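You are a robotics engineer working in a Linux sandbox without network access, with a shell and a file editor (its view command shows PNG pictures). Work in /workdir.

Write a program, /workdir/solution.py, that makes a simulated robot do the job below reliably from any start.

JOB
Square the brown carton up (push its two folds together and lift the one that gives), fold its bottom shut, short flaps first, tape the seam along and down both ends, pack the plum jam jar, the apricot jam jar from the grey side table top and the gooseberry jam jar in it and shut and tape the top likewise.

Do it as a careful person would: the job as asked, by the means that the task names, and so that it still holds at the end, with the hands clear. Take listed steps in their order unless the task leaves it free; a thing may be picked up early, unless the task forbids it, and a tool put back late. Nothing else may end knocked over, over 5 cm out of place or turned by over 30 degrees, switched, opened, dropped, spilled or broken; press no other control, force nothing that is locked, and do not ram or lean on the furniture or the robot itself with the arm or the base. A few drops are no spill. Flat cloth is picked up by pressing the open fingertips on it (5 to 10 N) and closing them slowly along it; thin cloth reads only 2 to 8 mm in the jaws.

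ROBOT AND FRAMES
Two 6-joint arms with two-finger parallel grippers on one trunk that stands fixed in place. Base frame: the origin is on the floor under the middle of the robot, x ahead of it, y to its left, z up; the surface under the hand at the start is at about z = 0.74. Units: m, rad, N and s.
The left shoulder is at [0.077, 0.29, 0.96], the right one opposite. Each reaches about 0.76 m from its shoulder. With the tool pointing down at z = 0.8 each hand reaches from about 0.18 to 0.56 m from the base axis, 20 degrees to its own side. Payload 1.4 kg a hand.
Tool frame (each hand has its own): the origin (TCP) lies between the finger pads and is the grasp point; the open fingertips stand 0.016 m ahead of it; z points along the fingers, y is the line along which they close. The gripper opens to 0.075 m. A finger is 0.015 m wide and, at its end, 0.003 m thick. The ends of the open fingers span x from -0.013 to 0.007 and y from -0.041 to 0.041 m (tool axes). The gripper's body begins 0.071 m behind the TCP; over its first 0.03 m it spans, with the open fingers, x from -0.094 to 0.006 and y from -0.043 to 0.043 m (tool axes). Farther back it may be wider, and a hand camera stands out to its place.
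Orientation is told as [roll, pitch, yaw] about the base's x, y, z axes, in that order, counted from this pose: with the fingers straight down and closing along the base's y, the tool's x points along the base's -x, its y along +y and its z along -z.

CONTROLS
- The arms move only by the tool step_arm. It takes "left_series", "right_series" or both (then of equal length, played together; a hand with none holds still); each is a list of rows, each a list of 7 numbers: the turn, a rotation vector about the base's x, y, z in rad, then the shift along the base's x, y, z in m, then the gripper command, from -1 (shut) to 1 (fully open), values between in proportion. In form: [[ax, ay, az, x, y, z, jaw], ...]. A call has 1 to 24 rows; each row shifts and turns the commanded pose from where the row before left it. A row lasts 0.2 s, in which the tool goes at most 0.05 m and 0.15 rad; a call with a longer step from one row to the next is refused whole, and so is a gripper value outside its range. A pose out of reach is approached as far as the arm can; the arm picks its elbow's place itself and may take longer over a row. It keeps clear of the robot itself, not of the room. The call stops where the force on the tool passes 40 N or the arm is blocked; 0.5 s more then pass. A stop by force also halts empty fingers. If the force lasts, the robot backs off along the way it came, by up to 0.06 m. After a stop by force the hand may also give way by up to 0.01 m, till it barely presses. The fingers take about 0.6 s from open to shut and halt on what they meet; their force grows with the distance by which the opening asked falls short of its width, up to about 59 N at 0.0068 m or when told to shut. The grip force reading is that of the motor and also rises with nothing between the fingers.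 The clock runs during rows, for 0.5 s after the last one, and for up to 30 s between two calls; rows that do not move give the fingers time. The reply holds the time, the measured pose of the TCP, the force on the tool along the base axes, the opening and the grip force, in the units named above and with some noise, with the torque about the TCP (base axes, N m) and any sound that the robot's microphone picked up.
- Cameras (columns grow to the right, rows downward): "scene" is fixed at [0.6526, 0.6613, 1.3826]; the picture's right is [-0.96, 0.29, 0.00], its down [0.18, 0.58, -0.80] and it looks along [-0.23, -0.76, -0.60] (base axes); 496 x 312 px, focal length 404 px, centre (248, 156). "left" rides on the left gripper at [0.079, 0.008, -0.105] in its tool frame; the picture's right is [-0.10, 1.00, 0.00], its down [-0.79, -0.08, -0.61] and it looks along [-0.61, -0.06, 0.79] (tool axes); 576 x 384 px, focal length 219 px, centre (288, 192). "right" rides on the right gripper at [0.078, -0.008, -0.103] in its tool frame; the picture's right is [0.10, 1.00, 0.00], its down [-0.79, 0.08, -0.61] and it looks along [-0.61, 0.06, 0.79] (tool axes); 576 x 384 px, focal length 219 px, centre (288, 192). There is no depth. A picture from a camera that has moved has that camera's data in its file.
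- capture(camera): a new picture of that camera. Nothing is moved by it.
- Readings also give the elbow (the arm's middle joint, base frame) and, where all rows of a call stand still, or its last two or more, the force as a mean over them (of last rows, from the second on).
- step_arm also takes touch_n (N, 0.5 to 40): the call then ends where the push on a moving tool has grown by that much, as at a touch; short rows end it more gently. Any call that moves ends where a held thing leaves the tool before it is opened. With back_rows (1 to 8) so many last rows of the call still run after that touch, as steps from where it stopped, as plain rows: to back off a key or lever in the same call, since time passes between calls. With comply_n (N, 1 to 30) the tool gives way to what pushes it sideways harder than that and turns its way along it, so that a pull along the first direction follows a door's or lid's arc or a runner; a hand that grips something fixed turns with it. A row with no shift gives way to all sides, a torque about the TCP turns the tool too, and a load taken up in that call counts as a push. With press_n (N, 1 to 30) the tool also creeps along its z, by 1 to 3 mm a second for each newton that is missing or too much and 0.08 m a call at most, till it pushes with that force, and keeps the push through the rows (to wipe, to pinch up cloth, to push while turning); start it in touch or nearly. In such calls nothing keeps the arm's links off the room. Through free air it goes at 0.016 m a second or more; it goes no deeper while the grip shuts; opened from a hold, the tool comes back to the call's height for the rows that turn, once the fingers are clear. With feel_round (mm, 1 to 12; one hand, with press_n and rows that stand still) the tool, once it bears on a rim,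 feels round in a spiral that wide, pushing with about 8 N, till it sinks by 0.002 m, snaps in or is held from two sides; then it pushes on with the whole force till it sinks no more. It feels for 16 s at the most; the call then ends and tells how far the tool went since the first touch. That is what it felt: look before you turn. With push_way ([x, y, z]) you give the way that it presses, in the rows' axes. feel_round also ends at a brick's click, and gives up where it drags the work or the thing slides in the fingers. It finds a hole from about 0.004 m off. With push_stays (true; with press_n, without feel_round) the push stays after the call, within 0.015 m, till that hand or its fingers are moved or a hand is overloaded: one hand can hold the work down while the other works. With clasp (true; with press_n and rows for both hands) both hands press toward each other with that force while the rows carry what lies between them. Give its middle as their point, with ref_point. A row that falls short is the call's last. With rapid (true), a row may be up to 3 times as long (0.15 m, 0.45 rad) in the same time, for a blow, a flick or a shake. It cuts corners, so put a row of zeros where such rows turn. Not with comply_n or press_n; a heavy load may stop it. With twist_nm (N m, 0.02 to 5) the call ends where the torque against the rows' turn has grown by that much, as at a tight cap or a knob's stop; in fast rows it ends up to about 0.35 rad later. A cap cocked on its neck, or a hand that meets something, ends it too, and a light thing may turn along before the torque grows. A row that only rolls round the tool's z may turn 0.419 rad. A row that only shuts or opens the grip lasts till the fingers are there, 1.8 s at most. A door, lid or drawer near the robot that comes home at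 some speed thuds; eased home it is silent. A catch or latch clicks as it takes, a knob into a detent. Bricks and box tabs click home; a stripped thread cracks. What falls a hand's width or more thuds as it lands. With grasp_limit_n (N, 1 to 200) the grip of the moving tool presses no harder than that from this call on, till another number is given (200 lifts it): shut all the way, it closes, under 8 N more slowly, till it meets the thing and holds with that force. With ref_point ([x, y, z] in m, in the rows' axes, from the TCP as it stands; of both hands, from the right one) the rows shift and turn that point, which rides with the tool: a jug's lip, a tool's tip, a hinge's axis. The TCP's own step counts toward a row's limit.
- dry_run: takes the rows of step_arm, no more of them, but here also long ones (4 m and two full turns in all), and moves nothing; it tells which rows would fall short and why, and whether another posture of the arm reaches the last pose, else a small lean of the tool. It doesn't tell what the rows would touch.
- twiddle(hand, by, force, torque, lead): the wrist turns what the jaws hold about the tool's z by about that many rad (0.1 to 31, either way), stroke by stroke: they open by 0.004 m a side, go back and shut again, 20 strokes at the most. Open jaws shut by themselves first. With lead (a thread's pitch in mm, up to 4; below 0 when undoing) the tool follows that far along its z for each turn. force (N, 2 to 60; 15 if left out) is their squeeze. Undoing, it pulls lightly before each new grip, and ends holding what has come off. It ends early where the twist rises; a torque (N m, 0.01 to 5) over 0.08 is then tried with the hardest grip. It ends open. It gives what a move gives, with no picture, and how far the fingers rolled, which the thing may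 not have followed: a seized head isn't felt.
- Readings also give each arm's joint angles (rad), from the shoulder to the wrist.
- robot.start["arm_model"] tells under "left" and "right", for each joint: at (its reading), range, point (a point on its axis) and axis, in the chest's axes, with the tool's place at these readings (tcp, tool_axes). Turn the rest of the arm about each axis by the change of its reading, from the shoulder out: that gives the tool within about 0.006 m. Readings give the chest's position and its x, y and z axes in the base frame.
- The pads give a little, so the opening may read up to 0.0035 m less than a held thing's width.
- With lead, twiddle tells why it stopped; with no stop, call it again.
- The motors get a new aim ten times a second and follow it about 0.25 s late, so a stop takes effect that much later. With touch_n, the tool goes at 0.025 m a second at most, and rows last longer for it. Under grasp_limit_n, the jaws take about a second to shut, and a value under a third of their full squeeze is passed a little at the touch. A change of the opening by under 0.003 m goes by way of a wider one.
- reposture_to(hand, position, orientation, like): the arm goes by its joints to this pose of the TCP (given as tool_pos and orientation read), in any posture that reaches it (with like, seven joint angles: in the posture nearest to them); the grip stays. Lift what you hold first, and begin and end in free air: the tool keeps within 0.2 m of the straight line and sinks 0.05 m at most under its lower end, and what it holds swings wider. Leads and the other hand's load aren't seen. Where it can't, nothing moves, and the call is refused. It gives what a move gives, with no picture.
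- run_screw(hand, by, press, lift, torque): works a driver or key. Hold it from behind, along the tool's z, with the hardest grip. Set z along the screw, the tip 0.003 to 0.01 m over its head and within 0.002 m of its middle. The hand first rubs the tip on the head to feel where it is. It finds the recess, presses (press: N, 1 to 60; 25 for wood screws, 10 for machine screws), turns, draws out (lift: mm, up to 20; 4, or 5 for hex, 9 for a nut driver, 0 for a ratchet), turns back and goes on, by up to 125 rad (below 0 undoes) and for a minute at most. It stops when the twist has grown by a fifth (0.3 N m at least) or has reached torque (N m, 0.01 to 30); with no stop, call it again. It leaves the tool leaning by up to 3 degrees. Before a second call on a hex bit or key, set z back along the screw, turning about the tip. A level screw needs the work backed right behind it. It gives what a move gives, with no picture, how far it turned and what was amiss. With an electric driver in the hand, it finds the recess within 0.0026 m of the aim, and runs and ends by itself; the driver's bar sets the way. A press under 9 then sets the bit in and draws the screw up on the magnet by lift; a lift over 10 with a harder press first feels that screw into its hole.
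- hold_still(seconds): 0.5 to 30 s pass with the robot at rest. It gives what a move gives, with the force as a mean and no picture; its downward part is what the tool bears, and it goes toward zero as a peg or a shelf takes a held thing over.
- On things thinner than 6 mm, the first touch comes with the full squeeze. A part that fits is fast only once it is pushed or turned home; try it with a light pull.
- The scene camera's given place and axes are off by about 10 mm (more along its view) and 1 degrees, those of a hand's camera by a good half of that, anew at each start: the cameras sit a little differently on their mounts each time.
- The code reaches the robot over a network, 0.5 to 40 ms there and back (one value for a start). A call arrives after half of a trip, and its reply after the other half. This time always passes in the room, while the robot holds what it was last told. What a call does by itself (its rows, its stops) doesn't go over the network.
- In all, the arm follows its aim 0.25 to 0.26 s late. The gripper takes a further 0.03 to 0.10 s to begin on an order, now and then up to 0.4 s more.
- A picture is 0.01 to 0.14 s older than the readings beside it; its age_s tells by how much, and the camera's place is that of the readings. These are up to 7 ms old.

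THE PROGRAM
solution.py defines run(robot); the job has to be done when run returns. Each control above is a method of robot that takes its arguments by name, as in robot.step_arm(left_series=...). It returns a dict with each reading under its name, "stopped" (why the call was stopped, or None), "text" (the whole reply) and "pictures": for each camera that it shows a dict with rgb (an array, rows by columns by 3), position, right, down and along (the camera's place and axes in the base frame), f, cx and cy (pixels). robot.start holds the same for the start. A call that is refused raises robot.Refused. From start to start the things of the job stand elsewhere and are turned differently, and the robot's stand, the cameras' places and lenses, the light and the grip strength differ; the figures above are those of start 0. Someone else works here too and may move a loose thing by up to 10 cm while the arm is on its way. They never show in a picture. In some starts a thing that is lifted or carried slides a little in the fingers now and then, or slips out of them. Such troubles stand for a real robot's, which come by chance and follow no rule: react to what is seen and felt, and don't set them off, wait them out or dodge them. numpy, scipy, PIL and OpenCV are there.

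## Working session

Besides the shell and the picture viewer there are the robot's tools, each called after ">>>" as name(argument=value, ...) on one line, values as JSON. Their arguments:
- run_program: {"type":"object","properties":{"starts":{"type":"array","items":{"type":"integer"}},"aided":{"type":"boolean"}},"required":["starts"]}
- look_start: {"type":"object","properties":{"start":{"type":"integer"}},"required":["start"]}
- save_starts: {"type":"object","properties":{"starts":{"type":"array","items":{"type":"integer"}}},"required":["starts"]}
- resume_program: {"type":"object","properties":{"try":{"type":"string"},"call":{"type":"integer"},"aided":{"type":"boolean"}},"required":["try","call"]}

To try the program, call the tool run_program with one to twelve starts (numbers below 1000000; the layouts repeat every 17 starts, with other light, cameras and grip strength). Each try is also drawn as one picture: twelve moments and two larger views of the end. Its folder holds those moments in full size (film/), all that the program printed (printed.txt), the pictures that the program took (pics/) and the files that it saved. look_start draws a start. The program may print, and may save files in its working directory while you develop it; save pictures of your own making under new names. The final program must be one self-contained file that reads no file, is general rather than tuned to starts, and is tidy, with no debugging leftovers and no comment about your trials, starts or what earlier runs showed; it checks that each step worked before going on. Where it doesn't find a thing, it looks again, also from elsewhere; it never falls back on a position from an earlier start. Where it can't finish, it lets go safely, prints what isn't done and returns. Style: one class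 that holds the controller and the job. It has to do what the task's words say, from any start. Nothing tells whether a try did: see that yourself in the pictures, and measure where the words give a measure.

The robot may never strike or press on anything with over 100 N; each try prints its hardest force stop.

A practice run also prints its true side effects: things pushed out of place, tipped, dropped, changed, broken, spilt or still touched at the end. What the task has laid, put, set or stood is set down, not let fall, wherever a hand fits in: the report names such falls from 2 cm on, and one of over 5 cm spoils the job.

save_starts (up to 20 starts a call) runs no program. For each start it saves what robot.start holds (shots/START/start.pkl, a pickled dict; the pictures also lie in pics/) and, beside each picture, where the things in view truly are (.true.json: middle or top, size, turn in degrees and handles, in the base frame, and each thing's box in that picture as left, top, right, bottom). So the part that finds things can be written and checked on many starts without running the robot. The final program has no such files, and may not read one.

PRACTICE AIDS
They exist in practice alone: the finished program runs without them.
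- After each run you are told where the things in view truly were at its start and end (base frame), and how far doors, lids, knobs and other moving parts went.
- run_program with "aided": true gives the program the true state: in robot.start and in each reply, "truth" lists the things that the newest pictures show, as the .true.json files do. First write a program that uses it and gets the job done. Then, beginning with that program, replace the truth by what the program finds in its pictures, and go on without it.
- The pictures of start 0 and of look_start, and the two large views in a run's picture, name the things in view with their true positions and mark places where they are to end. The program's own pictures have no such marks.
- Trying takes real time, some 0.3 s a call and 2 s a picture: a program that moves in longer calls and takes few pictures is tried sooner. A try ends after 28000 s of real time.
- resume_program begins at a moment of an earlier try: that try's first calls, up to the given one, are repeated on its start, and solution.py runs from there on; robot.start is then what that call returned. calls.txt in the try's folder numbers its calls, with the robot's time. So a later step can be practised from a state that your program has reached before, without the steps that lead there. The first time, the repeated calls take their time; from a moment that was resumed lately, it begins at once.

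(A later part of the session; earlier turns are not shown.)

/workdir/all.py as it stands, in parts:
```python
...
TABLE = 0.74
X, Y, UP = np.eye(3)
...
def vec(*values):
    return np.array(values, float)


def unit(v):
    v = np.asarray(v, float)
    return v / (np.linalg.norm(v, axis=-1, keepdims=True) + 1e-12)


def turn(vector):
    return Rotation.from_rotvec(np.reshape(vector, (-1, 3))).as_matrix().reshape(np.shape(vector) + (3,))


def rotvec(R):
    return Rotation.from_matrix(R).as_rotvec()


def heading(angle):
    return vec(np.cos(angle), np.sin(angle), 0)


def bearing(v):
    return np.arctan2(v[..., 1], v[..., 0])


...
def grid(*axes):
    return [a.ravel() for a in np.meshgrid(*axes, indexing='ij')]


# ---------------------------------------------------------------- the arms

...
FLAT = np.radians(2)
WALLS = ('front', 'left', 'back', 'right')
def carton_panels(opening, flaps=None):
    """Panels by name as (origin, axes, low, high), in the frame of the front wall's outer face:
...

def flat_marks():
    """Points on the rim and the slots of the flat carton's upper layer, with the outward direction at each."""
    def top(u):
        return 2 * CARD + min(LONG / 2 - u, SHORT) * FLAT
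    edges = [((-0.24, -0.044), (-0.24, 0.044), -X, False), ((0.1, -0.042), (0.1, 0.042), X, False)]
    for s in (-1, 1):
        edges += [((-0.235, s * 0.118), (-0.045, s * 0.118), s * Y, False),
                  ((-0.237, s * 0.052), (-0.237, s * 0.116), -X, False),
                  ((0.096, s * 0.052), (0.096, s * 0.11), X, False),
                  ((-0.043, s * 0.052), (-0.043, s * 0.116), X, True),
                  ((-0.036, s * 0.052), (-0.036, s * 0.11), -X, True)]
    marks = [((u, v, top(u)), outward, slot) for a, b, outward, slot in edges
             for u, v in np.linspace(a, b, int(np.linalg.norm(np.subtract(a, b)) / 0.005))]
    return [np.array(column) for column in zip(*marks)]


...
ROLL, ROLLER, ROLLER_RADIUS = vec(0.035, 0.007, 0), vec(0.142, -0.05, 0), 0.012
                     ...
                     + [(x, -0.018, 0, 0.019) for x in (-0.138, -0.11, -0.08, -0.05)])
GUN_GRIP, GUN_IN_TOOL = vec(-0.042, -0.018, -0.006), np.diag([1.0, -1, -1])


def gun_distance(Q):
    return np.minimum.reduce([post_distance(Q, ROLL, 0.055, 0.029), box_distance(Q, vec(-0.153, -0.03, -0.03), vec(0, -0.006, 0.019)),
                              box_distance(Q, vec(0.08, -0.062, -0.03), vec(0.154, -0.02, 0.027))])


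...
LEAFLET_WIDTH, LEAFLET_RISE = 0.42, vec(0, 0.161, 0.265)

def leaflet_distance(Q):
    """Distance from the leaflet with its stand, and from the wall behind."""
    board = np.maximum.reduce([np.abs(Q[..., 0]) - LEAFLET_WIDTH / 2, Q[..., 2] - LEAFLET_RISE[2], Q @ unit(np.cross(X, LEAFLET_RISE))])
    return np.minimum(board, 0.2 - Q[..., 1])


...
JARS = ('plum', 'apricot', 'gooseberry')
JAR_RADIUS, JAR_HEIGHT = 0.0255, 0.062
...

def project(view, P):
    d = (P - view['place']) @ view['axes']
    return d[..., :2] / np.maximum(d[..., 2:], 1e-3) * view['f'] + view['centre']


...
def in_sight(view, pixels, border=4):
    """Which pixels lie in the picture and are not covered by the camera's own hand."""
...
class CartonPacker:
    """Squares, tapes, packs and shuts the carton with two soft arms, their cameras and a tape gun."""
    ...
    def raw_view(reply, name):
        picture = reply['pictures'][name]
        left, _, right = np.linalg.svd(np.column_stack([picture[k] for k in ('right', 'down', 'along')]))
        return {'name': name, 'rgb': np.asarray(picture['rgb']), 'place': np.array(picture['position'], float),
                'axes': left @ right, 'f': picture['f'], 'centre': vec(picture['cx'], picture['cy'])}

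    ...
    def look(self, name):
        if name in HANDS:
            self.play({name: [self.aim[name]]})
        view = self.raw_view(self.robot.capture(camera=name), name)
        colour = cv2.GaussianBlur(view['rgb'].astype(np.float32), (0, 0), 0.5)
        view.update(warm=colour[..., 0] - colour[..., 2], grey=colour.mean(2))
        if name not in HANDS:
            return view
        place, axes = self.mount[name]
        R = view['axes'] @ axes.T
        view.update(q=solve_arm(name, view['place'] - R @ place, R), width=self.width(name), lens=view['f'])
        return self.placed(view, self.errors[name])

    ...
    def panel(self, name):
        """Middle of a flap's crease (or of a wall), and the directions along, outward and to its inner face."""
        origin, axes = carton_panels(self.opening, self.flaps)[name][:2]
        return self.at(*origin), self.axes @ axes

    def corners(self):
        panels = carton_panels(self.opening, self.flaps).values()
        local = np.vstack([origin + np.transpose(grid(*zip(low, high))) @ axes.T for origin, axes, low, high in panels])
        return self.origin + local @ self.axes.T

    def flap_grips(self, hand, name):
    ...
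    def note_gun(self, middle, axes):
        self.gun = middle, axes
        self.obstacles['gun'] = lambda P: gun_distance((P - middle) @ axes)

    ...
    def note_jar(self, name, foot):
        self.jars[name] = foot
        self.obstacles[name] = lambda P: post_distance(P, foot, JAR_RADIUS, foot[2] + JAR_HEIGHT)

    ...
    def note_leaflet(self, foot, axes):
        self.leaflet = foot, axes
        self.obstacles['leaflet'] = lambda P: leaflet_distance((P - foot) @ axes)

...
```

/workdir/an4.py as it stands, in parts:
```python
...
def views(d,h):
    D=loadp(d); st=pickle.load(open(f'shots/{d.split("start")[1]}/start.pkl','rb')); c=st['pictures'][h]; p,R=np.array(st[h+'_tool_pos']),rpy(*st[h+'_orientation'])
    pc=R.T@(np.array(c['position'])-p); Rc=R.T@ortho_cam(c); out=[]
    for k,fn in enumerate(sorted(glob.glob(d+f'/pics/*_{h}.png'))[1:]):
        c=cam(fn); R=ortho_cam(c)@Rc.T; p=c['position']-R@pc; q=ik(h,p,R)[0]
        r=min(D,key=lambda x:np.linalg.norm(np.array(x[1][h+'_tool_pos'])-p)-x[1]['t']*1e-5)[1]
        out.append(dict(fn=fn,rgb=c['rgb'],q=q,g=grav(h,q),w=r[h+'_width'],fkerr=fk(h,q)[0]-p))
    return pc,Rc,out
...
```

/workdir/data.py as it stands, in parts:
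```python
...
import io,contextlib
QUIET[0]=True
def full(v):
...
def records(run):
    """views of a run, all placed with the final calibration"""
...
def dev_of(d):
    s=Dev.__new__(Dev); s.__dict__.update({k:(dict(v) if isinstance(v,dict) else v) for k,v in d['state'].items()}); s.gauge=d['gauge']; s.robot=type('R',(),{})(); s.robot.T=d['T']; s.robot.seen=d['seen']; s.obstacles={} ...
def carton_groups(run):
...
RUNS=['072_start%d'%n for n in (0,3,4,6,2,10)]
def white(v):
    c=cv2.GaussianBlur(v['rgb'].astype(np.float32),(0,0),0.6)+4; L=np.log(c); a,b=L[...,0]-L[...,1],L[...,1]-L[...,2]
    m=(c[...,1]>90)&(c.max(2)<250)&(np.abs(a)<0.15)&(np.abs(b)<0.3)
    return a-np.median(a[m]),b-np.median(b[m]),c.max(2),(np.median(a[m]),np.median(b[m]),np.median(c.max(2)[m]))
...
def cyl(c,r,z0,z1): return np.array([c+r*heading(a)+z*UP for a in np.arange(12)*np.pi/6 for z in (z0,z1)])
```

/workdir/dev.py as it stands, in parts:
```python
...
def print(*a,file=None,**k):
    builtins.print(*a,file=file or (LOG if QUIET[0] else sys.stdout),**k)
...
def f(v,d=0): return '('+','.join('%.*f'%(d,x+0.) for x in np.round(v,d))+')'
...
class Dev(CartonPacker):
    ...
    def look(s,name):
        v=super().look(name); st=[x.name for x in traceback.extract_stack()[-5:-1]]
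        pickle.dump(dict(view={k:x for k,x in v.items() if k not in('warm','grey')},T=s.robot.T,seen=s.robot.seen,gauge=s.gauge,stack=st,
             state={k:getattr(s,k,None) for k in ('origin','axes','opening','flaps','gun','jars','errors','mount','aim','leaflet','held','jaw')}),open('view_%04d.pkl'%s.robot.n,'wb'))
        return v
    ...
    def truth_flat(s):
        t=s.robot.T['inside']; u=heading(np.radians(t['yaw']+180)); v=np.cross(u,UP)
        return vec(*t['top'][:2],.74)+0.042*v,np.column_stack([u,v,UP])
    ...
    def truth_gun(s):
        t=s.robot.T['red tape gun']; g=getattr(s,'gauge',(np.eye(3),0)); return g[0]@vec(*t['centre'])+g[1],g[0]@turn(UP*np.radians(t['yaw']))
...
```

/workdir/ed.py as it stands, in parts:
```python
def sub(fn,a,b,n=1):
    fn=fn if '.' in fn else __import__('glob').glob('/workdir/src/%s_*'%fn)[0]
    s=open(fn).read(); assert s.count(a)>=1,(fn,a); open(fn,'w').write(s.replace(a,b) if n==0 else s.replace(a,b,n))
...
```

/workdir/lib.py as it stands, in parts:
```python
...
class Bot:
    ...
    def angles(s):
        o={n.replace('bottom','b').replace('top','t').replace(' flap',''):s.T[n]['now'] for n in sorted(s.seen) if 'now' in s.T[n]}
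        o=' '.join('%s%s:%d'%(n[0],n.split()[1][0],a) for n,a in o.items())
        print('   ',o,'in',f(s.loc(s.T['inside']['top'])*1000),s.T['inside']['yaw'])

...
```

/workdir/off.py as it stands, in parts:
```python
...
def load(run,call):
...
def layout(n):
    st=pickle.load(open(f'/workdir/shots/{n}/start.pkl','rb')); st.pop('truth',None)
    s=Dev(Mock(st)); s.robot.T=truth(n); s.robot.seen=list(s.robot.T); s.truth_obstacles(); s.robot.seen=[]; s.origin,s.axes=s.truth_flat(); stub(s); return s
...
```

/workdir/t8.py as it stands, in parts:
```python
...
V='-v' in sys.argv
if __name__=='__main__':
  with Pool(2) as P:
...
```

View /workdir/v/m.png

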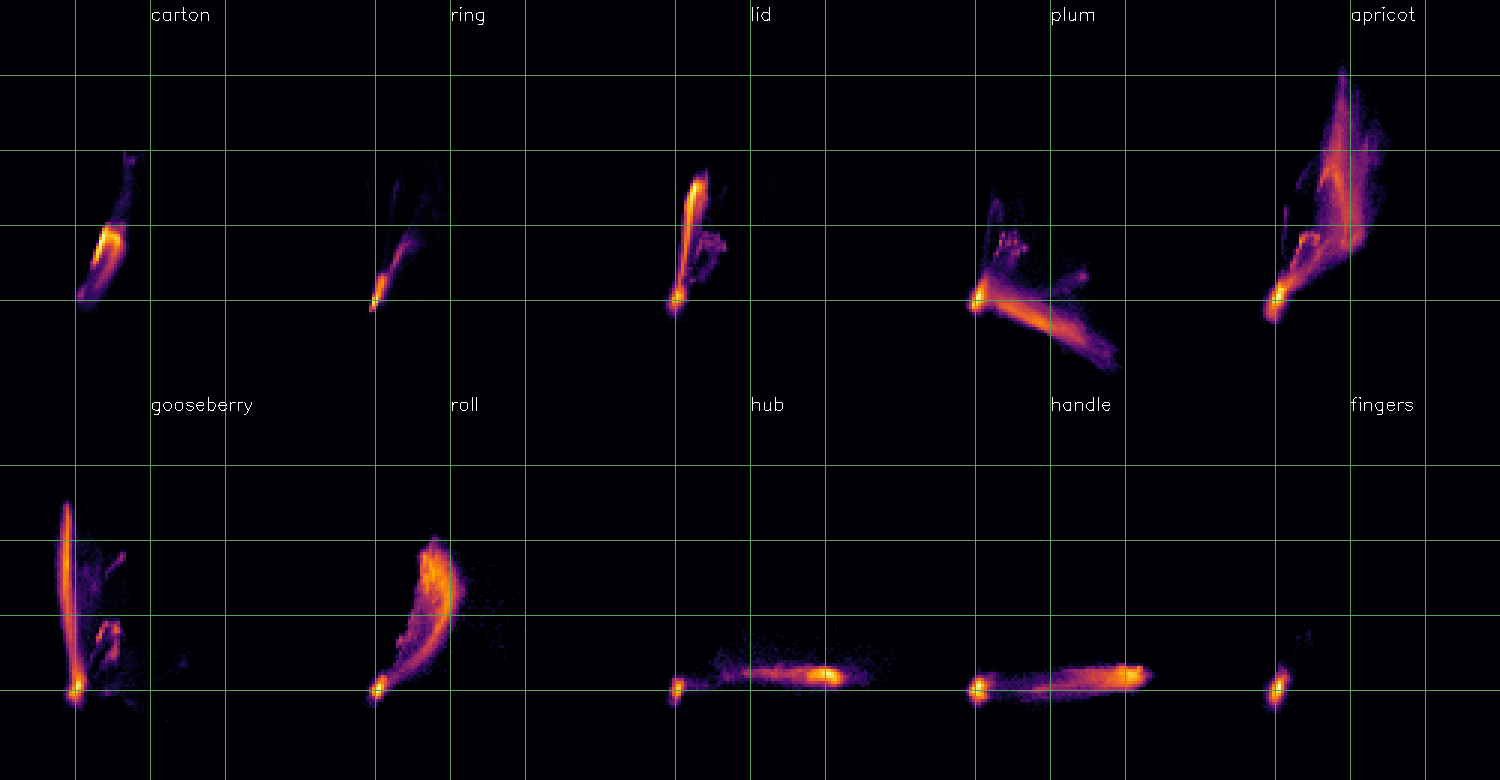

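```bash
cd /workdir; sed -i 's/^QUIET\[0\]=True$/QUIET[0]=True; P=builtins.print/' data.py; cat > t14.py <<'E'
from data import *
import warnings; warnings.simplefilter('ignore')
out=[];guns=[]
for run in RUNS[:2]+RUNS[4:5]:
    R=records(run); s=dev_of(R[-1]); t=s.robot.T['carton leaflet']; M=s.gauge[0]@turn(UP*np.radians(t['yaw'])); foot=s.cal(vec(*t['centre'][:2],.74))-0.0965*M[:,1]
    xs=np.arange(-0.23,0.23,0.001); ys=np.arange(0.33,-0.02,-0.001); G=np.stack(np.meshgrid(xs,ys),-1); Q=foot+(G[...,:1]*X+G[...,1:]*unit(LEAFLET_RISE))@M.T; acc=[]
    for d in R:
        v=d['view']
        if v['name']=='scene' : continue
        px=project(v,Q); ok=in_sight(v,px)&(((Q-v['place'])@v['axes'])[...,2]>0.05); px=px.astype(np.float32)-0.5
        im=cv2.remap(v['rgb'],px[...,0],px[...,1],cv2.INTER_LINEAR).astype(np.float32); im[~ok]=np.nan; acc.append(im)
    im=np.nan_to_num(np.nanmedian(acc,0)).astype(np.uint8)
    for x in (-0.2,-0.1,0,0.1,0.2): cv2.line(im,(int((x+.23)*1000),0),(int((x+.23)*1000),349),(0,0,255))
    for y in (0,0.1,0.2,0.3): cv2.line(im,(0,int((.33-y)*1000)),(459,int((.33-y)*1000)),(0,0,255))
    out.append(im)
for run in RUNS:
    for d in records(run):
        if 'refind_gun' in d['stack'] and len(guns)<6 and np.random.rand()<0.6:
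            s=dev_of(d); p,A=s.truth_gun(); v=d['view']; im=cv2.resize(v['rgb'],None,fx=2,fy=2,interpolation=cv2.INTER_CUBIC)
            for pc in (cyl(ROLL,0.035,0.025,0.026),np.transpose(grid((-0.153,0),(-0.03,-0.006),(-0.019,0.019)))):
                cv2.polylines(im,[cv2.convexHull(np.int32(project(v,p+pc@A.T)*2))],True,(0,255,255))
            c=np.int32(project(v,p)*2); im=cv2.copyMakeBorder(im,200,200,230,230,0)[c[1]+25:c[1]+375,c[0]:c[0]+460]; guns.append(im)
guns+=[out[0]*0]*6
cv2.imwrite('v/m.png',np.vstack([np.hstack(out),np.hstack(guns[:3]),np.hstack(guns[3:6])])[...,::-1])
E
python3 t14.py
```

```text
(no output)
```

View /workdir/v/m.png

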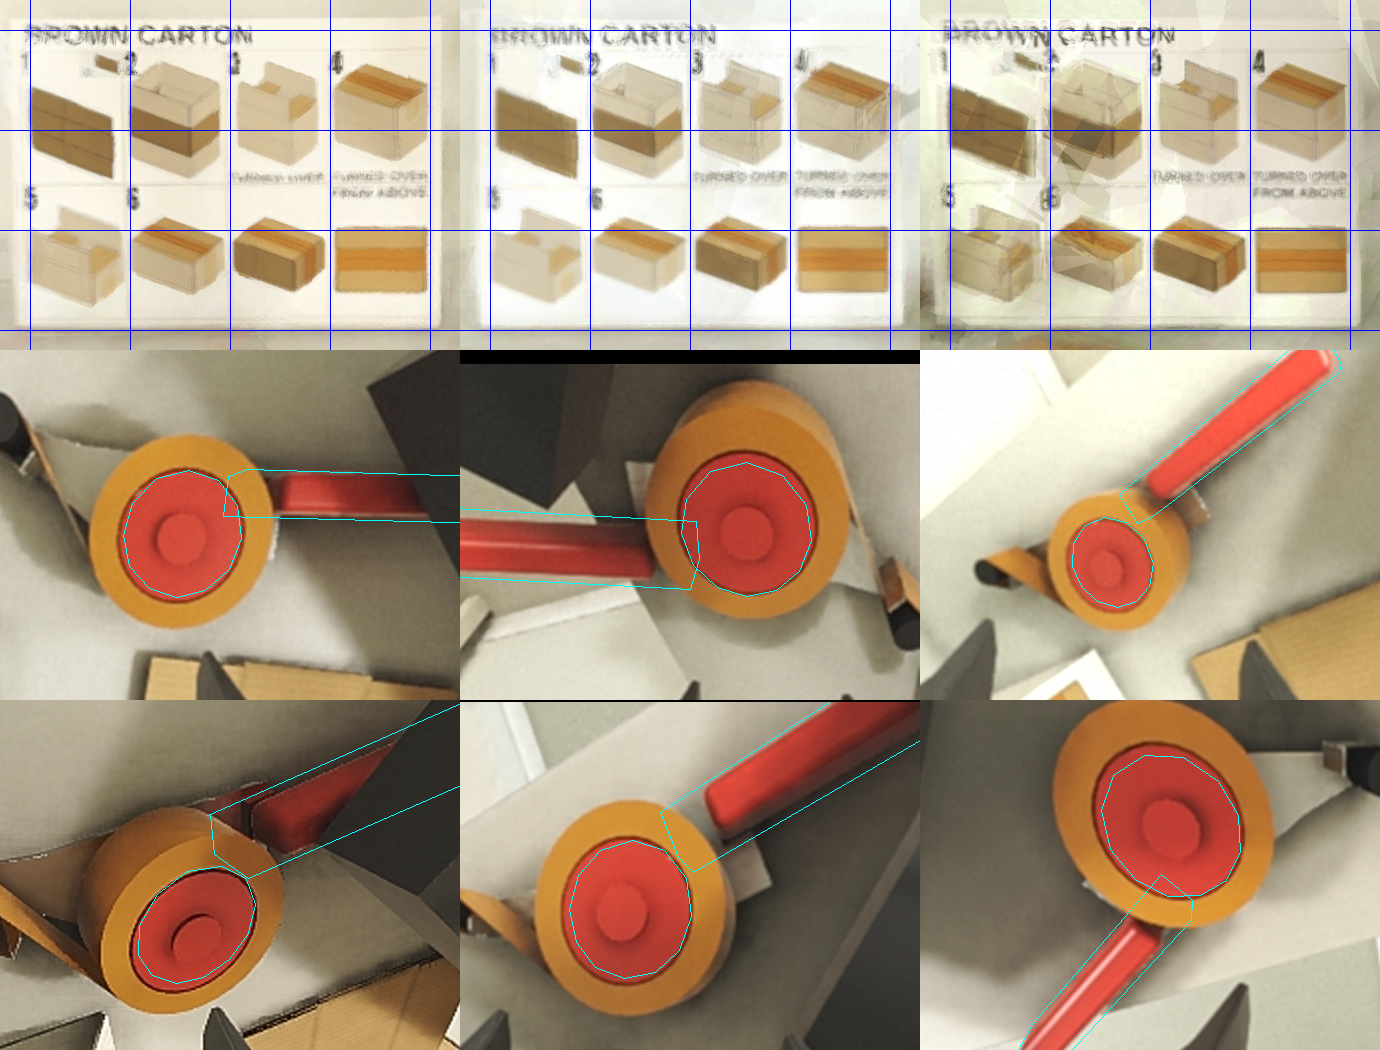

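```bash
cd /workdir; cat > t15.py <<'E'
from data import *
for run in RUNS:
    R=records(run); o=run
    for c in ('scene','left','right'):
        W=np.array([white(d['view'])[3] for d in R if d['view']['name']==c]); o+=' %s %s±%s'%(c[0],f(np.median(W,0)*(100,100,1)),f(W.std(0)*(100,100,1)))
    P(o)
W=np.array([[white(CartonPacker.raw_view(pickle.load(open(f'shots/{n}/start.pkl','rb')),c))[3] for c in ('scene','left','right')] for n in range(17)])
P(W.min(0),W.max(0))
E
python3 t15.py; grep value log.txt; python3 t13.py >/dev/null; grep value log.txt
```

```text
072_start0 s (4,10,196)±(0,0,1) l (4,12,211)±(1,2,14) r (3,11,210)±(1,1,9)
072_start3 s (7,14,201)±(0,0,1) l (0,6,201)±(0,1,12) r (1,11,208)±(0,1,12)
072_start4 s (1,9,209)±(0,0,2) l (4,11,210)±(1,1,12) r (4,11,201)±(0,1,13)
072_start6 s (6,12,202)±(1,0,5) l (2,9,182)±(1,1,11) r (3,10,194)±(1,2,8)
072_start2 s (1,11,198)±(0,1,12) l (3,11,188)±(0,1,21) r (-1,16,207)±(0,1,15)
072_start10 s (4,11,187)±(0,0,1) l (4,12,196)±(0,1,10) r (3,10,205)±(0,1,13)
[[ -0.0113   0.0612 183.8675]
 [ -0.0168   0.0867 172.946 ]
 [ -0.0528   0.0359 154.6887]] [[  0.0646   0.1362 218.2363]
 [  0.0861   0.1599 210.9271]
 [  0.084    0.1623 207.5147]]
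carton 174565 value (42,93,159,204,233)
ring 96225 value (49,105,177,226,254)
lid 139966 value (38,71,175,215,235)
plum 118730 value (40,60,98,204,258)
apricot 125964 value (27,55,185,233,257)
gooseberry 115923 value (39,65,143,205,250)
roll 59419 value (47,65,154,201,236)
hub 41121 value (43,70,181,215,258)
handle 72974 value (36,46,133,226,258)
fingers 36000 value (26,34,63,107,242)
```

```bash
cd /workdir; cat ed.py; python3 - <<'E'
from ed import *
sub('b','''def flat_marks():''','''def carton_pieces(opening, flaps):
    """The eight corners of each panel."""
    ends = np.array(list(product((0, 1), repeat=3)))
    return np.array([origin + np.where(ends, high, low) @ axes.T for origin, axes, low, high in carton_panels(opening, flaps).values()])


def flat_marks():''')
sub('b','''def gun_distance(Q):''','''RED_PARTS = (disc(ROLL + 0.025 * UP, 0.037), np.transpose(grid((-0.152, -0.028), (-0.029, -0.007), (-0.016, 0.016))))


def gun_distance(Q):''')
sub('b','''GUN_GRIP, GUN_IN_TOOL = vec(-0.042, -0.018, -0.006), np.diag([1.0, -1, -1])

''','''GUN_GRIP, GUN_IN_TOOL = vec(-0.042, -0.018, -0.006), np.diag([1.0, -1, -1])
GUN_LEVEL = TABLE + 0.029
''')
sub('b','''GUN_LEVEL = TABLE + 0.029

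RED''','''GUN_LEVEL = TABLE + 0.029
RED''')
sub('a','''# ---------------------------------------------------------------- the arms''','''def disc(middle, radius, count=16):
    return middle + radius * np.array([heading(a) for a in np.arange(count) * 2 * np.pi / count])


def climb(score, steps, random, finest=0.03):
    """The highest point near zero of a rough function, by ever shorter steps in ever new directions."""
    x, scale = np.zeros(len(steps)), 1.0
    best = score(x)
    while scale > finest:
        before = best
        for step in np.linalg.qr(random.normal(size=(len(steps),) * 2))[0] * steps * scale:
            for way in (step, -step):
                if (value := score(x + way)) > best:
                    x, best = x + way, value
                    break
        scale *= 0.9 if best > before else 0.6
    return best, x


# ---------------------------------------------------------------- the arms''')
sub('b','''

def leaflet_distance(Q):''','''
DRAWINGS = np.array([(x, *(s * unit(LEAFLET_RISE))[1:]) for x0, s0, w, h in (
    (-0.157, 0.197, 0.032, 0.015), (-0.055, 0.198, 0.034, 0.008), (0.15, 0.246, 0.024, 0.008), (-0.052, 0.094, 0.022, 0.007),
    (0.049, 0.076, 0.035, 0.017), (0.151, 0.07, 0.038, 0.025)) for x, s in product(x0 + vec(-w, 0, w), s0 + vec(-h, h))])
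PAPER = np.array([(x, *(s * unit(LEAFLET_RISE))[1:]) for x, s in product(np.linspace(-0.2, 0.2, 9), (0.016, 0.137, 0.284))])


def leaflet_distance(Q):''')
sub('b','''def project(view, P):''','''# Colours against a picture's own grey: the range of hue (degrees) and the least strength.
COLOURS = {'card': (35, 72, 0.22), 'tape': (50, 76, 0.66), 'red': (-6, 22, 0.42), 'lid': (73, 87, 0.33),
           'plum': (-45, -8, 0.22), 'apricot': (33, 72, 0.6), 'gooseberry': (89, 110, 0.3)}


def coloured(view):
    """The view with each pixel's warmth, grey level, hue and strength of colour."""
    rgb = cv2.GaussianBlur(view['rgb'].astype(np.float32), (0, 0), 0.5)
    tint = -np.diff(np.log(rgb + 4), axis=2)
    pale = (rgb.min(2) > 80) & (rgb.max(2) < 250) & (np.abs(tint) < (0.15, 0.3)).all(2)
    tint -= np.median(tint[pale], 0) if pale.any() else 0
    return {**view, 'warm': rgb[..., 0] - rgb[..., 2], 'grey': rgb.mean(2), 'strength': np.hypot(tint[..., 0], tint[..., 1]),
            'hue': np.degrees(bearing(tint)), 'evidence': {}}


def evidence(view, colour):
    """For each pixel: 1 where it has the colour, -1 where it is pale, 0 where something else may hide the colour."""
    if colour not in view['evidence']:
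        low, high, least = COLOURS[colour]
        strong = np.clip((view['strength'] - least) / 0.08 + 0.5, 0, 1) * (view['hue'] > low) * (view['hue'] < high) * (view['grey'] > 28)
        pale = np.clip((0.22 - view['strength']) / 0.08 + 0.5, 0, 1) * np.clip((view['grey'] - 80) / 40, 0, 1)
        pixels = np.dstack(np.meshgrid(*(np.arange(n) + 0.5 for n in strong.shape[::-1])))
        view['evidence'][colour] = ((strong - pale) * in_sight(view, pixels, 1)).astype(np.float32)
    return view['evidence'][colour]


def votes(view, colour, P):
    """The mean evidence for a colour at sets of points."""
    image = evidence(view, colour)
    columns, rows = np.moveaxis(np.clip(project(view, P), 0, np.subtract(image.shape[::-1], 1)).astype(int), -1, 0)
    return image[rows, columns].mean(-1)


def outline(view, pieces):
    """A mask of where some convex pieces, each given by its corners, show in a view."""
    mask = np.zeros(view['rgb'].shape[:2], np.uint8)
    for corners in pieces:
        pixels = project(view, corners) - 0.5
        if np.abs(pixels).max() < 2000:
            cv2.fillConvexPoly(mask, cv2.convexHull(np.int32(pixels * 16)), 1, cv2.LINE_8, 4)
    return mask


def covered(views, colour, pieces):
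    """The evidence for a colour within the outline of some pieces."""
    masks = [outline(view, pieces) for view in views]
    return sum(cv2.mean(evidence(view, colour), mask)[0] * cv2.countNonZero(mask) for view, mask in zip(views, masks))


def agreement(views, colour, pieces):
    """The share of the telling pixels within the outline of some pieces that have the colour; 0 if there are few."""
    values = np.concatenate([evidence(view, colour)[outline(view, pieces) > 0] for view in views])
    return values[values > 0].sum() / (np.abs(values).sum() + 0.02 * len(values) + 3)


def project(view, P):''')
sub('c','''        view = self.raw_view(self.robot.capture(camera=name), name)
        colour = cv2.GaussianBlur(view['rgb'].astype(np.float32), (0, 0), 0.5)
        view.update(warm=colour[..., 0] - colour[..., 2], grey=colour.mean(2))
''','''        view = coloured(self.raw_view(self.robot.capture(camera=name), name))
''')
sub('d','''        panels = carton_panels(self.opening, self.flaps).values()
        local = np.vstack([origin + np.transpose(grid(*zip(low, high))) @ axes.T for origin, axes, low, high in panels])
        return self.origin + local @ self.axes.T
''','''        return self.origin + np.vstack(carton_pieces(self.opening, self.flaps)) @ self.axes.T
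''')
sub('dev.py',"if k not in('warm','grey')","if k not in('warm','grey','hue','strength','evidence')")
E
cat > src/c_sight.py <<'E'

    # ------------------------------------------------------------ finding things

    def spot_flat(self, views):
        """Search the table for the flat carton, a tan sheet with something else all round. Tells whether it showed."""
        x, y, angle = grid(np.arange(0.1, 0.75, 0.02), np.arange(-0.55, 0.55, 0.02), np.arange(0, 2.8, 0.14))
        middles, axes = np.column_stack([x, y, TABLE + 0 * x]), turn(angle[:, None] * UP) * (1, -1, 1)
        sheet = np.transpose(grid(np.linspace(-0.155, 0.155, 6), np.linspace(-0.103, 0.103, 4), [0.01]))
        beside = np.vstack([np.transpose(grid(np.linspace(-0.15, 0.15, 4), (-0.135, 0.135), [0.0])),
                            np.transpose(grid((-0.187, 0.187), np.linspace(-0.1, 0.1, 3), [0.0]))])
        inner, outer = (sum(votes(v, 'card', middles[:, None] + marks @ np.swapaxes(axes, 1, 2)) for v in views) for marks in (sheet, beside))
        i = np.argmax(inner - 0.7 * outer)
        self.origin, self.axes, self.opening = middles[i] + 0.07 * axes[i, :, 0], axes[i], FLAT; print('spot flat %.2f %.2f'%(inner[i],outer[i]))
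        return inner[i] > 0.4 and outer[i] < 0 and self.fit_carton(views) > 0.85

    def spot_leaflet(self, views):
        """Search behind the flat carton for the leaflet, by its drawings. Tells whether it showed."""
        def match(feet, angles):
            axes = np.swapaxes(turn(angles[..., None] * UP), -1, -2)
            return sum(votes(v, 'card', feet[..., None, :] + DRAWINGS @ axes)
                       - 0.7 * votes(v, 'card', feet[..., None, :] + PAPER @ axes) for v in views)

        along, behind, angle = grid(np.arange(-0.35, 0.25, 0.015), np.arange(0.08, 0.36, 0.015), np.arange(-0.6, 0.61, 0.08))
        feet, angle = self.origin + np.column_stack([along, behind, 0 * along]) @ self.axes.T, angle + bearing(-self.axes[:, 0])
        i = match(feet, angle).argmax()
        score, x = climb(lambda x: match(feet[i] + np.r_[x[:2], 0], angle[i] + x[2]), vec(0.01, 0.01, 0.05), self.random, 0.1)
        self.note_leaflet(feet[i] + np.r_[x[:2], 0], turn((angle[i] + x[2]) * UP)); print('spot leaflet %.2f'%score)
        return score > 0.7

    def spot_gun(self, views):
        """Search the table for the tape gun, by its red hub and handle. Tells whether it showed."""
        x, y = grid(np.arange(-0.1, 0.8, 0.008), np.arange(-0.8, 0.8, 0.008))
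        hubs = np.column_stack([x, y, GUN_LEVEL + 0.025 + 0 * x])
        hubs = hubs[np.abs(((hubs - self.leaflet[0]) @ self.leaflet[1])[:, 1] + 0.12) < 0.27]
        red = sum(votes(v, 'red', hubs[:, None] + disc(0, 0.024, 8)) for v in views)
        orange = sum(votes(v, 'apricot', hubs[:, None] + disc(0, 0.046, 8)) for v in views)
        hub = hubs[np.minimum(red, 2 * orange).argmax()]
        axes = turn(np.arange(0, 2 * np.pi, 0.08)[:, None] * UP)
        middles = hub - axes @ ROLL - 0.025 * UP
        handles = middles[:, None] + np.linspace((-0.14, -0.018, 0.012), (-0.035, -0.018, 0.012), 8) @ np.swapaxes(axes, 1, 2)
        i = sum(np.maximum(votes(v, 'red', handles), 0) for v in views).argmax()

        def placed(x):
            A = turn(x[2] * UP) @ axes[i]
            return hub + np.r_[x[:2], -0.025] - A @ ROLL, A

        def parts(x):
            middle, A = placed(x)
            return [middle + part @ A.T for part in RED_PARTS]

        x = climb(lambda x: covered(views, 'red', parts(x)), vec(0.006, 0.006, 0.06), self.random)[1]
        self.sure=[agreement(views, 'red', [part]) for part in parts(x)]
        if min(agreement(views, 'red', [part]) for part in parts(x)) < 0.6:
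            return False
        self.note_gun(*placed(x))
        return True

    def spot_jar(self, name, views, near=None):
        """Search the table, or only near a place, for a jar standing: a yellow lid over its jam. Tells whether it showed."""
        x, y = grid(*[np.arange(-0.13, 0.13, 0.004) if near is not None else np.arange(-0.7, 0.7, 0.008)] * 2)
        feet = np.column_stack([x, y, 0 * x]) + (self.leaflet[0] if near is None else near)
        feet = feet[np.abs(((feet - self.leaflet[0]) @ self.leaflet[1])[:, 1] + 0.12) < 0.27]
        lid = sum(votes(v, 'lid', feet[:, None] + disc((JAR_HEIGHT - 0.002) * UP, 0.018, 8)) for v in views)
        feet, lid = feet[lid > 0.3], lid[lid > 0.3]
        if not len(feet):
            return False
        body = np.vstack([disc(z * UP, 0.018, 6) for z in (0.006, 0.02, 0.034)])
        jams = {jam: sum(np.maximum(votes(v, jam, feet[:, None] + body), 0) + 0.3 * np.minimum(votes(v, jam, feet[:, None] + body), 0) * 0 for v in views) for jam in JARS}
        return jams
E
python3 - <<'E'
import re
s=open('/workdir/src/c_sight.py').read()
s=s[:s.index("    def spot_jar")]+'''    def spot_jar(self, name, views):
        """Search the table for a standing jar: a yellow lid over jam of its colour. Tells whether it showed."""
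        x, y = grid(*[np.arange(-0.8, 0.8, 0.007)] * 2)
        feet = self.leaflet[0] + np.column_stack([x, y, 0 * x])[np.abs(y + 0.12) < 0.27] @ self.leaflet[1].T
        lid = sum(votes(v, 'lid', feet[:, None] + disc((JAR_HEIGHT - 0.002) * UP, 0.018, 8)) for v in views)
        feet, lid = feet[lid > 0.4], lid[lid > 0.4]
        bodies = [np.vstack([disc(foot + z * UP, JAR_RADIUS, 8) for z in (0, 0.05)]) for foot in feet]
        jam = [min(agreement(views, name, [body]), 0.3) for body in bodies]
        if max(jam, default=0) < 0.1:
            return False
        foot = feet[np.argmax(lid * jam)]; self.sure=(lid[np.argmax(lid*jam)],max(jam))

        def lid_at(x):
            return [np.vstack([disc(foot + np.r_[x, z], JAR_RADIUS) for z in (JAR_HEIGHT - 0.012, JAR_HEIGHT)])]

        x = climb(lambda x: covered(views, 'lid', lid_at(x)), vec(0.004, 0.004), self.random, 0.05)[1]
        self.note_jar(name, foot + np.r_[x, 0])
        return True

    def fit_carton(self, views):
        """Fit the carton's place, its squareness and, if it stands, its upper flaps to views. Returns how well they agree."""
        middle, axes, opening, flaps = self.middle(), self.axes, self.opening, dict(self.flaps)
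        free = [(wall, 'top' if axes[2, 1] > 0 else 'bottom') for wall in WALLS] if abs(axes[2, 1]) > 0.7 else []

        def pieces(x):
            self.opening = max(opening + x[3], FLAT) if opening > FLAT else FLAT
            self.flaps.update({name: min(flaps.get(name, 0.0) + change, np.pi / 2) for name, change in zip(free, x[4:])})
            self.axes, self.origin = turn(x[2] * UP) @ axes, np.zeros(3)
            corners = self.corners()
            self.origin = np.r_[(middle - self.middle())[:2] + x[:2], TABLE - corners[:, 2].min()]
            return (self.origin + corners).reshape(-1, 8, 3)

        def score(x):
            return covered(views, 'card', pieces(x)) - 300 * np.abs(x[4:]).sum()

        x = np.zeros(4 + len(free))
        for count, scale in ((4, 1), (len(x), 0.4)):
            steps = scale * np.r_[0.012, 0.012, 0.08, 0.08, [0.25] * 4][:count]
            x[:count] += climb(lambda more: score(x + np.pad(more, (0, len(x) - count))), steps, self.random, 0.15 if scale == 1 else 0.08)[1]
        return agreement(views, 'card', pieces(x))
'''
open('/workdir/src/c_sight.py','w').write(s)
E
cat > t16.py <<'E'
from data import *
for run in sys.argv[1:] or RUNS:
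    for g,t in carton_groups(run):
        s=dev_of(g[0]); V=[coloured(d['view']) for d in g if d['view']['name']!='scene']; m0=s.middle()
        k=np.abs(s.axes[2]).argmax(); z=s.axes[:,k]*np.sign(s.axes[2,k]); s.axes=turn(np.cross(z,UP))@s.axes
        t0=time.time(); a=CartonPacker.fit_carton(s,V)
        P(run[4:],g[0]['call'],'pre',f((m0-t.middle())*1000),'err',f((s.middle()-t.middle())*1000,1),f(rotvec(s.axes@t.axes.T)*57.3,1),'open %.1f'%np.degrees(s.opening-t.opening),'agree %.3f'%a,' '.join('%s%s:%d/%d'%(k[0][0],k[1][0],np.degrees(x),np.degrees(t.flaps.get(k,0))) for k,x in s.flaps.items() if abs(x-t.flaps.get(k,0))>0.06),'%.1fs'%(time.time()-t0))
E
python3 t16.py
```

```text
def sub(fn,a,b,n=1):
    fn=fn if '.' in fn else __import__('glob').glob('/workdir/src/%s_*'%fn)[0]
    s=open(fn).read(); assert s.count(a)>=1,(fn,a); open(fn,'w').write(s.replace(a,b) if n==0 else s.replace(a,b,n))
def cut(fn,a,b,new):
    fn=fn if '.' in fn else __import__('glob').glob('/workdir/src/%s_*'%fn)[0]
    s=open(fn).read(); i=s.index(a); j=len(s) if b is None else s.index(b,i+1); open(fn,'w').write(s[:i]+new+s[j:])
start0 154 pre (-10,1,0) err (1.9,1.2,0.2) (0.0,0.0,0.4) open -0.4 agree 0.971  0.2s
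start0 163 pre (0,0,0) err (-0.1,0.8,0.3) (0.0,-0.1,0.9) open -1.1 agree 0.969  0.2s
start3 150 pre (18,30,68) err (-0.2,27.7,67.3) (0.2,0.0,-25.6) open 80.9 agree 0.713  0.2s
start3 197 pre (12,27,68) err (2.1,-5.8,37.6) (0.2,0.0,1.5) open 32.5 agree 0.777  0.4s
start4 151 pre (-12,-3,0) err (1.4,0.9,0.3) (-0.1,0.0,0.0) open 0.7 agree 0.970  0.2s
start4 160 pre (0,0,0) err (0.9,0.3,0.5) (-0.1,0.0,0.4) open 0.4 agree 0.970  0.2s
start4 179 pre (2,-3,-1) err (2.8,2.8,-1.0) (0.0,0.0,-0.3) open 0.2 agree 0.958 lb:-5/0 0.4s
start4 214 pre (0,-1,0) err (3.4,-0.3,-0.9) (0.0,0.0,0.6) open 0.8 agree 0.965  0.3s
start4 237 pre (2,-2,0) err (-0.7,2.1,-0.8) (0.0,-0.1,-0.1) open -4.8 agree 0.965 rb:89/102 0.3s
start4 258 pre (-1,0,0) err (-0.5,1.8,-0.9) (0.1,0.0,-0.2) open 1.3 agree 0.960 lb:90/93 0.2s
start4 311 pre (3,2,0) err (1.1,2.5,-0.8) (0.1,0.1,-0.2) open 0.9 agree 0.965 lb:90/93 0.4s
start4 368 pre (-12,-3,0) err (-2.3,1.7,-0.8) (0.1,-0.1,-0.8) open 1.7 agree 0.965  0.4s
start4 392 pre (4,2,0) err (-1.6,3.4,-0.3) (0.0,0.0,-0.8) open -2.9 agree 0.963 rt:-11/1 0.4s
start4 407 pre (3,1,0) err (0.9,1.0,-0.4) (0.0,-0.1,-0.3) open -0.0 agree 0.956 rt:-5/1 0.3s
start10 152 pre (20,33,68) err (-9.6,38.4,67.6) (0.0,0.0,-32.2) open 84.1 agree 0.710  0.3s
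start10 196 pre (42,53,67) err (-32.9,-44.7,66.5) (0.0,-0.1,0.0) open 77.5 agree 0.783  0.4s
```

```bash
cd /workdir; mv src/c_sight.py src/ca_sight.py; cat > t17.py <<'E'
from data import *
def report(tag,s,V,jars=True):
    T=s.robot.T; t0=time.time(); o,a=s.truth_flat(); o,a=s.cal(o),s.gauge[0]@a; r=tag
    if tag[0]!='c':
        ok=s.spot_flat(V); r+=' flat %d %s %.0f'%(ok,f((s.origin-o)[:2]*1000),np.degrees(rotvec(s.axes@a.T)[2]))
    else: s.origin,s.axes=o,a
    ok=s.spot_leaflet(V); t=T['carton leaflet']; M=s.gauge[0]@turn(UP*np.radians(t['yaw'])); foot=s.cal(vec(*t['centre'][:2],.74))-0.0965*M[:,1]
    r+=' |leaf %d %s %.0f'%(ok,f((s.leaflet[0]-foot)[:2]*1000),np.degrees(rotvec(s.leaflet[1]@M.T)[2]))
    if jars:
        ok=s.spot_gun(V); r+=' |gun %s '%f(np.array(s.sure),2)
        if ok: p,A=s.truth_gun(); r+='%s %.1f'%(f((s.gun[0]-p)[:2]*1000,1),np.degrees(rotvec(s.gun[1]@A.T)[2]))
        for n in JARS:
            ok=s.spot_jar(n,V); r+=' |'+n[0]+(f((s.jars[n]-s.cal(T[n+' jam jar']['centre']))[:2]*1000)+f(np.array(s.sure),1) if ok else '-')
    LOG.flush(); L=open('log.txt').read().split('\n'); P(r,'%.1fs'%(time.time()-t0),'' if tag[0]=='c' else L[-3][10:],L[-2][13:])
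if __name__=='__main__':
  for n in range(17):
    s=layout(n); s.flaps={}; report('s%d'%n,s,[coloured(s.raw_view(s.robot.start,'scene'))],False)
  for run in RUNS:
    R=records(run); s=dev_of(R[16]); s.gauge=(np.eye(3),0); s.flaps={}; report('p'+run[9:],s,[coloured(R[0]['view'])])
    s.gauge=R[-1]['gauge']; report('c'+run[9:],s,[coloured(d['view']) for d in R[1:17]])
E
python3 t17.py
```

```text
s0 flat 1 (20,23) -1 |leaf 1 (16,23) 1 0.4s 0.98 -0.74 1.44
s1 flat 1 (11,15) 1 |leaf 1 (4,28) 5 0.2s 0.91 -0.86 1.31
s2 flat 1 (6,13) -1 |leaf 1 (2,17) 1 0.2s 0.92 -0.46 1.52
s3 flat 1 (-2,8) -1 |leaf 1 (-13,15) 1 0.3s 0.85 -0.87 1.37
s4 flat 1 (-18,-7) -1 |leaf 1 (-24,3) 3 0.2s 0.66 -0.67 1.33
s5 flat 1 (-4,4) -1 |leaf 1 (-7,11) 2 0.3s 0.88 -0.60 1.40
s6 flat 1 (-10,-10) -0 |leaf 1 (-16,2) 4 0.3s 0.78 -0.42 1.42
s7 flat 1 (11,12) -1 |leaf 1 (5,24) 3 0.4s 0.70 -0.57 1.39
s8 flat 1 (8,4) -0 |leaf 1 (2,6) 3 0.6s 0.98 -0.74 1.42
s9 flat 1 (1,4) 0 |leaf 1 (0,9) 1 0.7s 0.97 -0.89 1.45
s10 flat 1 (-8,17) -1 |leaf 1 (-39,10) 1 0.7s 0.95 -0.74 1.22
s11 flat 1 (-2,17) 0 |leaf 1 (-15,28) 1 0.4s 0.83 -0.86 1.09
s12 flat 1 (5,-5) -1 |leaf 1 (-3,2) 1 0.3s 0.88 -0.43 1.36
s13 flat 1 (-16,23) -1 |leaf 1 (-32,38) 5 0.3s 0.93 -0.57 1.32
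s14 flat 1 (-13,19) -1 |leaf 1 (-26,26) 2 0.4s 0.88 -0.82 1.40
s15 flat 1 (-10,28) -1 |leaf 1 (-22,22) 0 0.3s 0.92 -0.66 1.06
s16 flat 1 (-5,-20) 1 |leaf 1 (-6,-37) -0 0.3s 1.00 -0.54 1.53
p0 flat 1 (19,24) -0 |leaf 1 (19,29) -1 |gun (0.95,0.96) (27.4,22.2) -7.4 |p(21,27)(1.0,0.3) |a(19,28)(1.0,0.3) |g(20,28)(1.0,0.3) 0.6s 0.96 -0.74 1.33
c0 |leaf 1 (-1,5) -1 |gun (0.95,0.93) (5.1,0.5) -0.6 |p(1,2)(3.4,0.3) |a(-2,3)(4.3,0.3) |g(0,-2)(3.7,0.3) 3.8s  10.16
p3 flat 1 (-6,6) -0 |leaf 1 (-17,21) 2 |gun (0.96,0.95) (0.6,17.7) -1.8 |p(-4,7)(1.0,0.2) |a(-7,9)(1.0,0.3) |g(-5,6)(1.0,0.3) 0.4s 0.86 -0.83 1.34
c3 |leaf 1 (-2,1) 0 |gun (0.97,0.89) (1.0,0.2) 4.8 |p(-6,3)(2.5,0.3) |a(-11,0)(6.3,0.3) |g(-8,-3)(1.7,0.3) 3.8s  9.83
p4 flat 1 (-15,-10) -0 |leaf 1 (-24,16) 3 |gun (0.95,0.84) (-7.8,4.1) -13.3 |p(-20,2)(1.0,0.3) |a(-18,5)(1.0,0.3) |g(-19,-6)(1.0,0.3) 0.4s 1.00 -0.74 1.20
c4 |leaf 1 (-2,2) -0 |gun (0.96,0.78) (6.6,3.6) -11.1 |p(-8,-4)(3.2,0.2) |a(-2,-1)(6.4,0.3) |g(-3,-2)(6.3,0.3) 3.8s  8.46
p6 flat 1 (-10,-10) -0 |leaf 1 (-15,6) -1 |gun (0.94,0.59)  |p(-8,-14)(1.0,0.3) |a(-7,-6)(1.0,0.3) |g(-7,2)(1.0,0.3) 0.4s 0.79 -0.41 1.44
c6 |leaf 1 (-7,0) 2 |gun (0.92,0.37)  |p(-5,0)(5.4,0.3) |a(-12,0)(1.6,0.3) |g(1,-1)(2.1,0.3) 3.6s  7.66
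p2 flat 0 (315,381) -13 |leaf 0 (240,-6) -15 |gun (0.00,0.00)  |p- |a(10,26)(1.0,0.3) |g- 0.4s -0.10 -1.00 0.32
c2 |leaf 1 (-4,-1) 1 |gun (0.97,0.95) (2.2,2.9) 0.7 |p(2,0)(6.3,0.3) |a(-2,-7)(5.9,0.3) |g(-1,-1)(5.5,0.3) 4.5s  8.35
p10 flat 1 (-10,14) 0 |leaf 1 (-16,20) 0 |gun (0.96,0.93) (2.7,26.0) -1.0 |p(-12,23)(1.0,0.3) |a(-11,16)(1.0,0.3) |g(-14,20)(1.0,0.3) 0.6s 0.87 -0.86 1.15
c10 |leaf 1 (2,-2) -2 |gun (0.97,0.91) (0.7,-0.9) 5.8 |p(-7,2)(7.6,0.3) |a(0,2)(2.2,0.3) |g(-11,-1)(3.2,0.3) 3.8s  9.31
```

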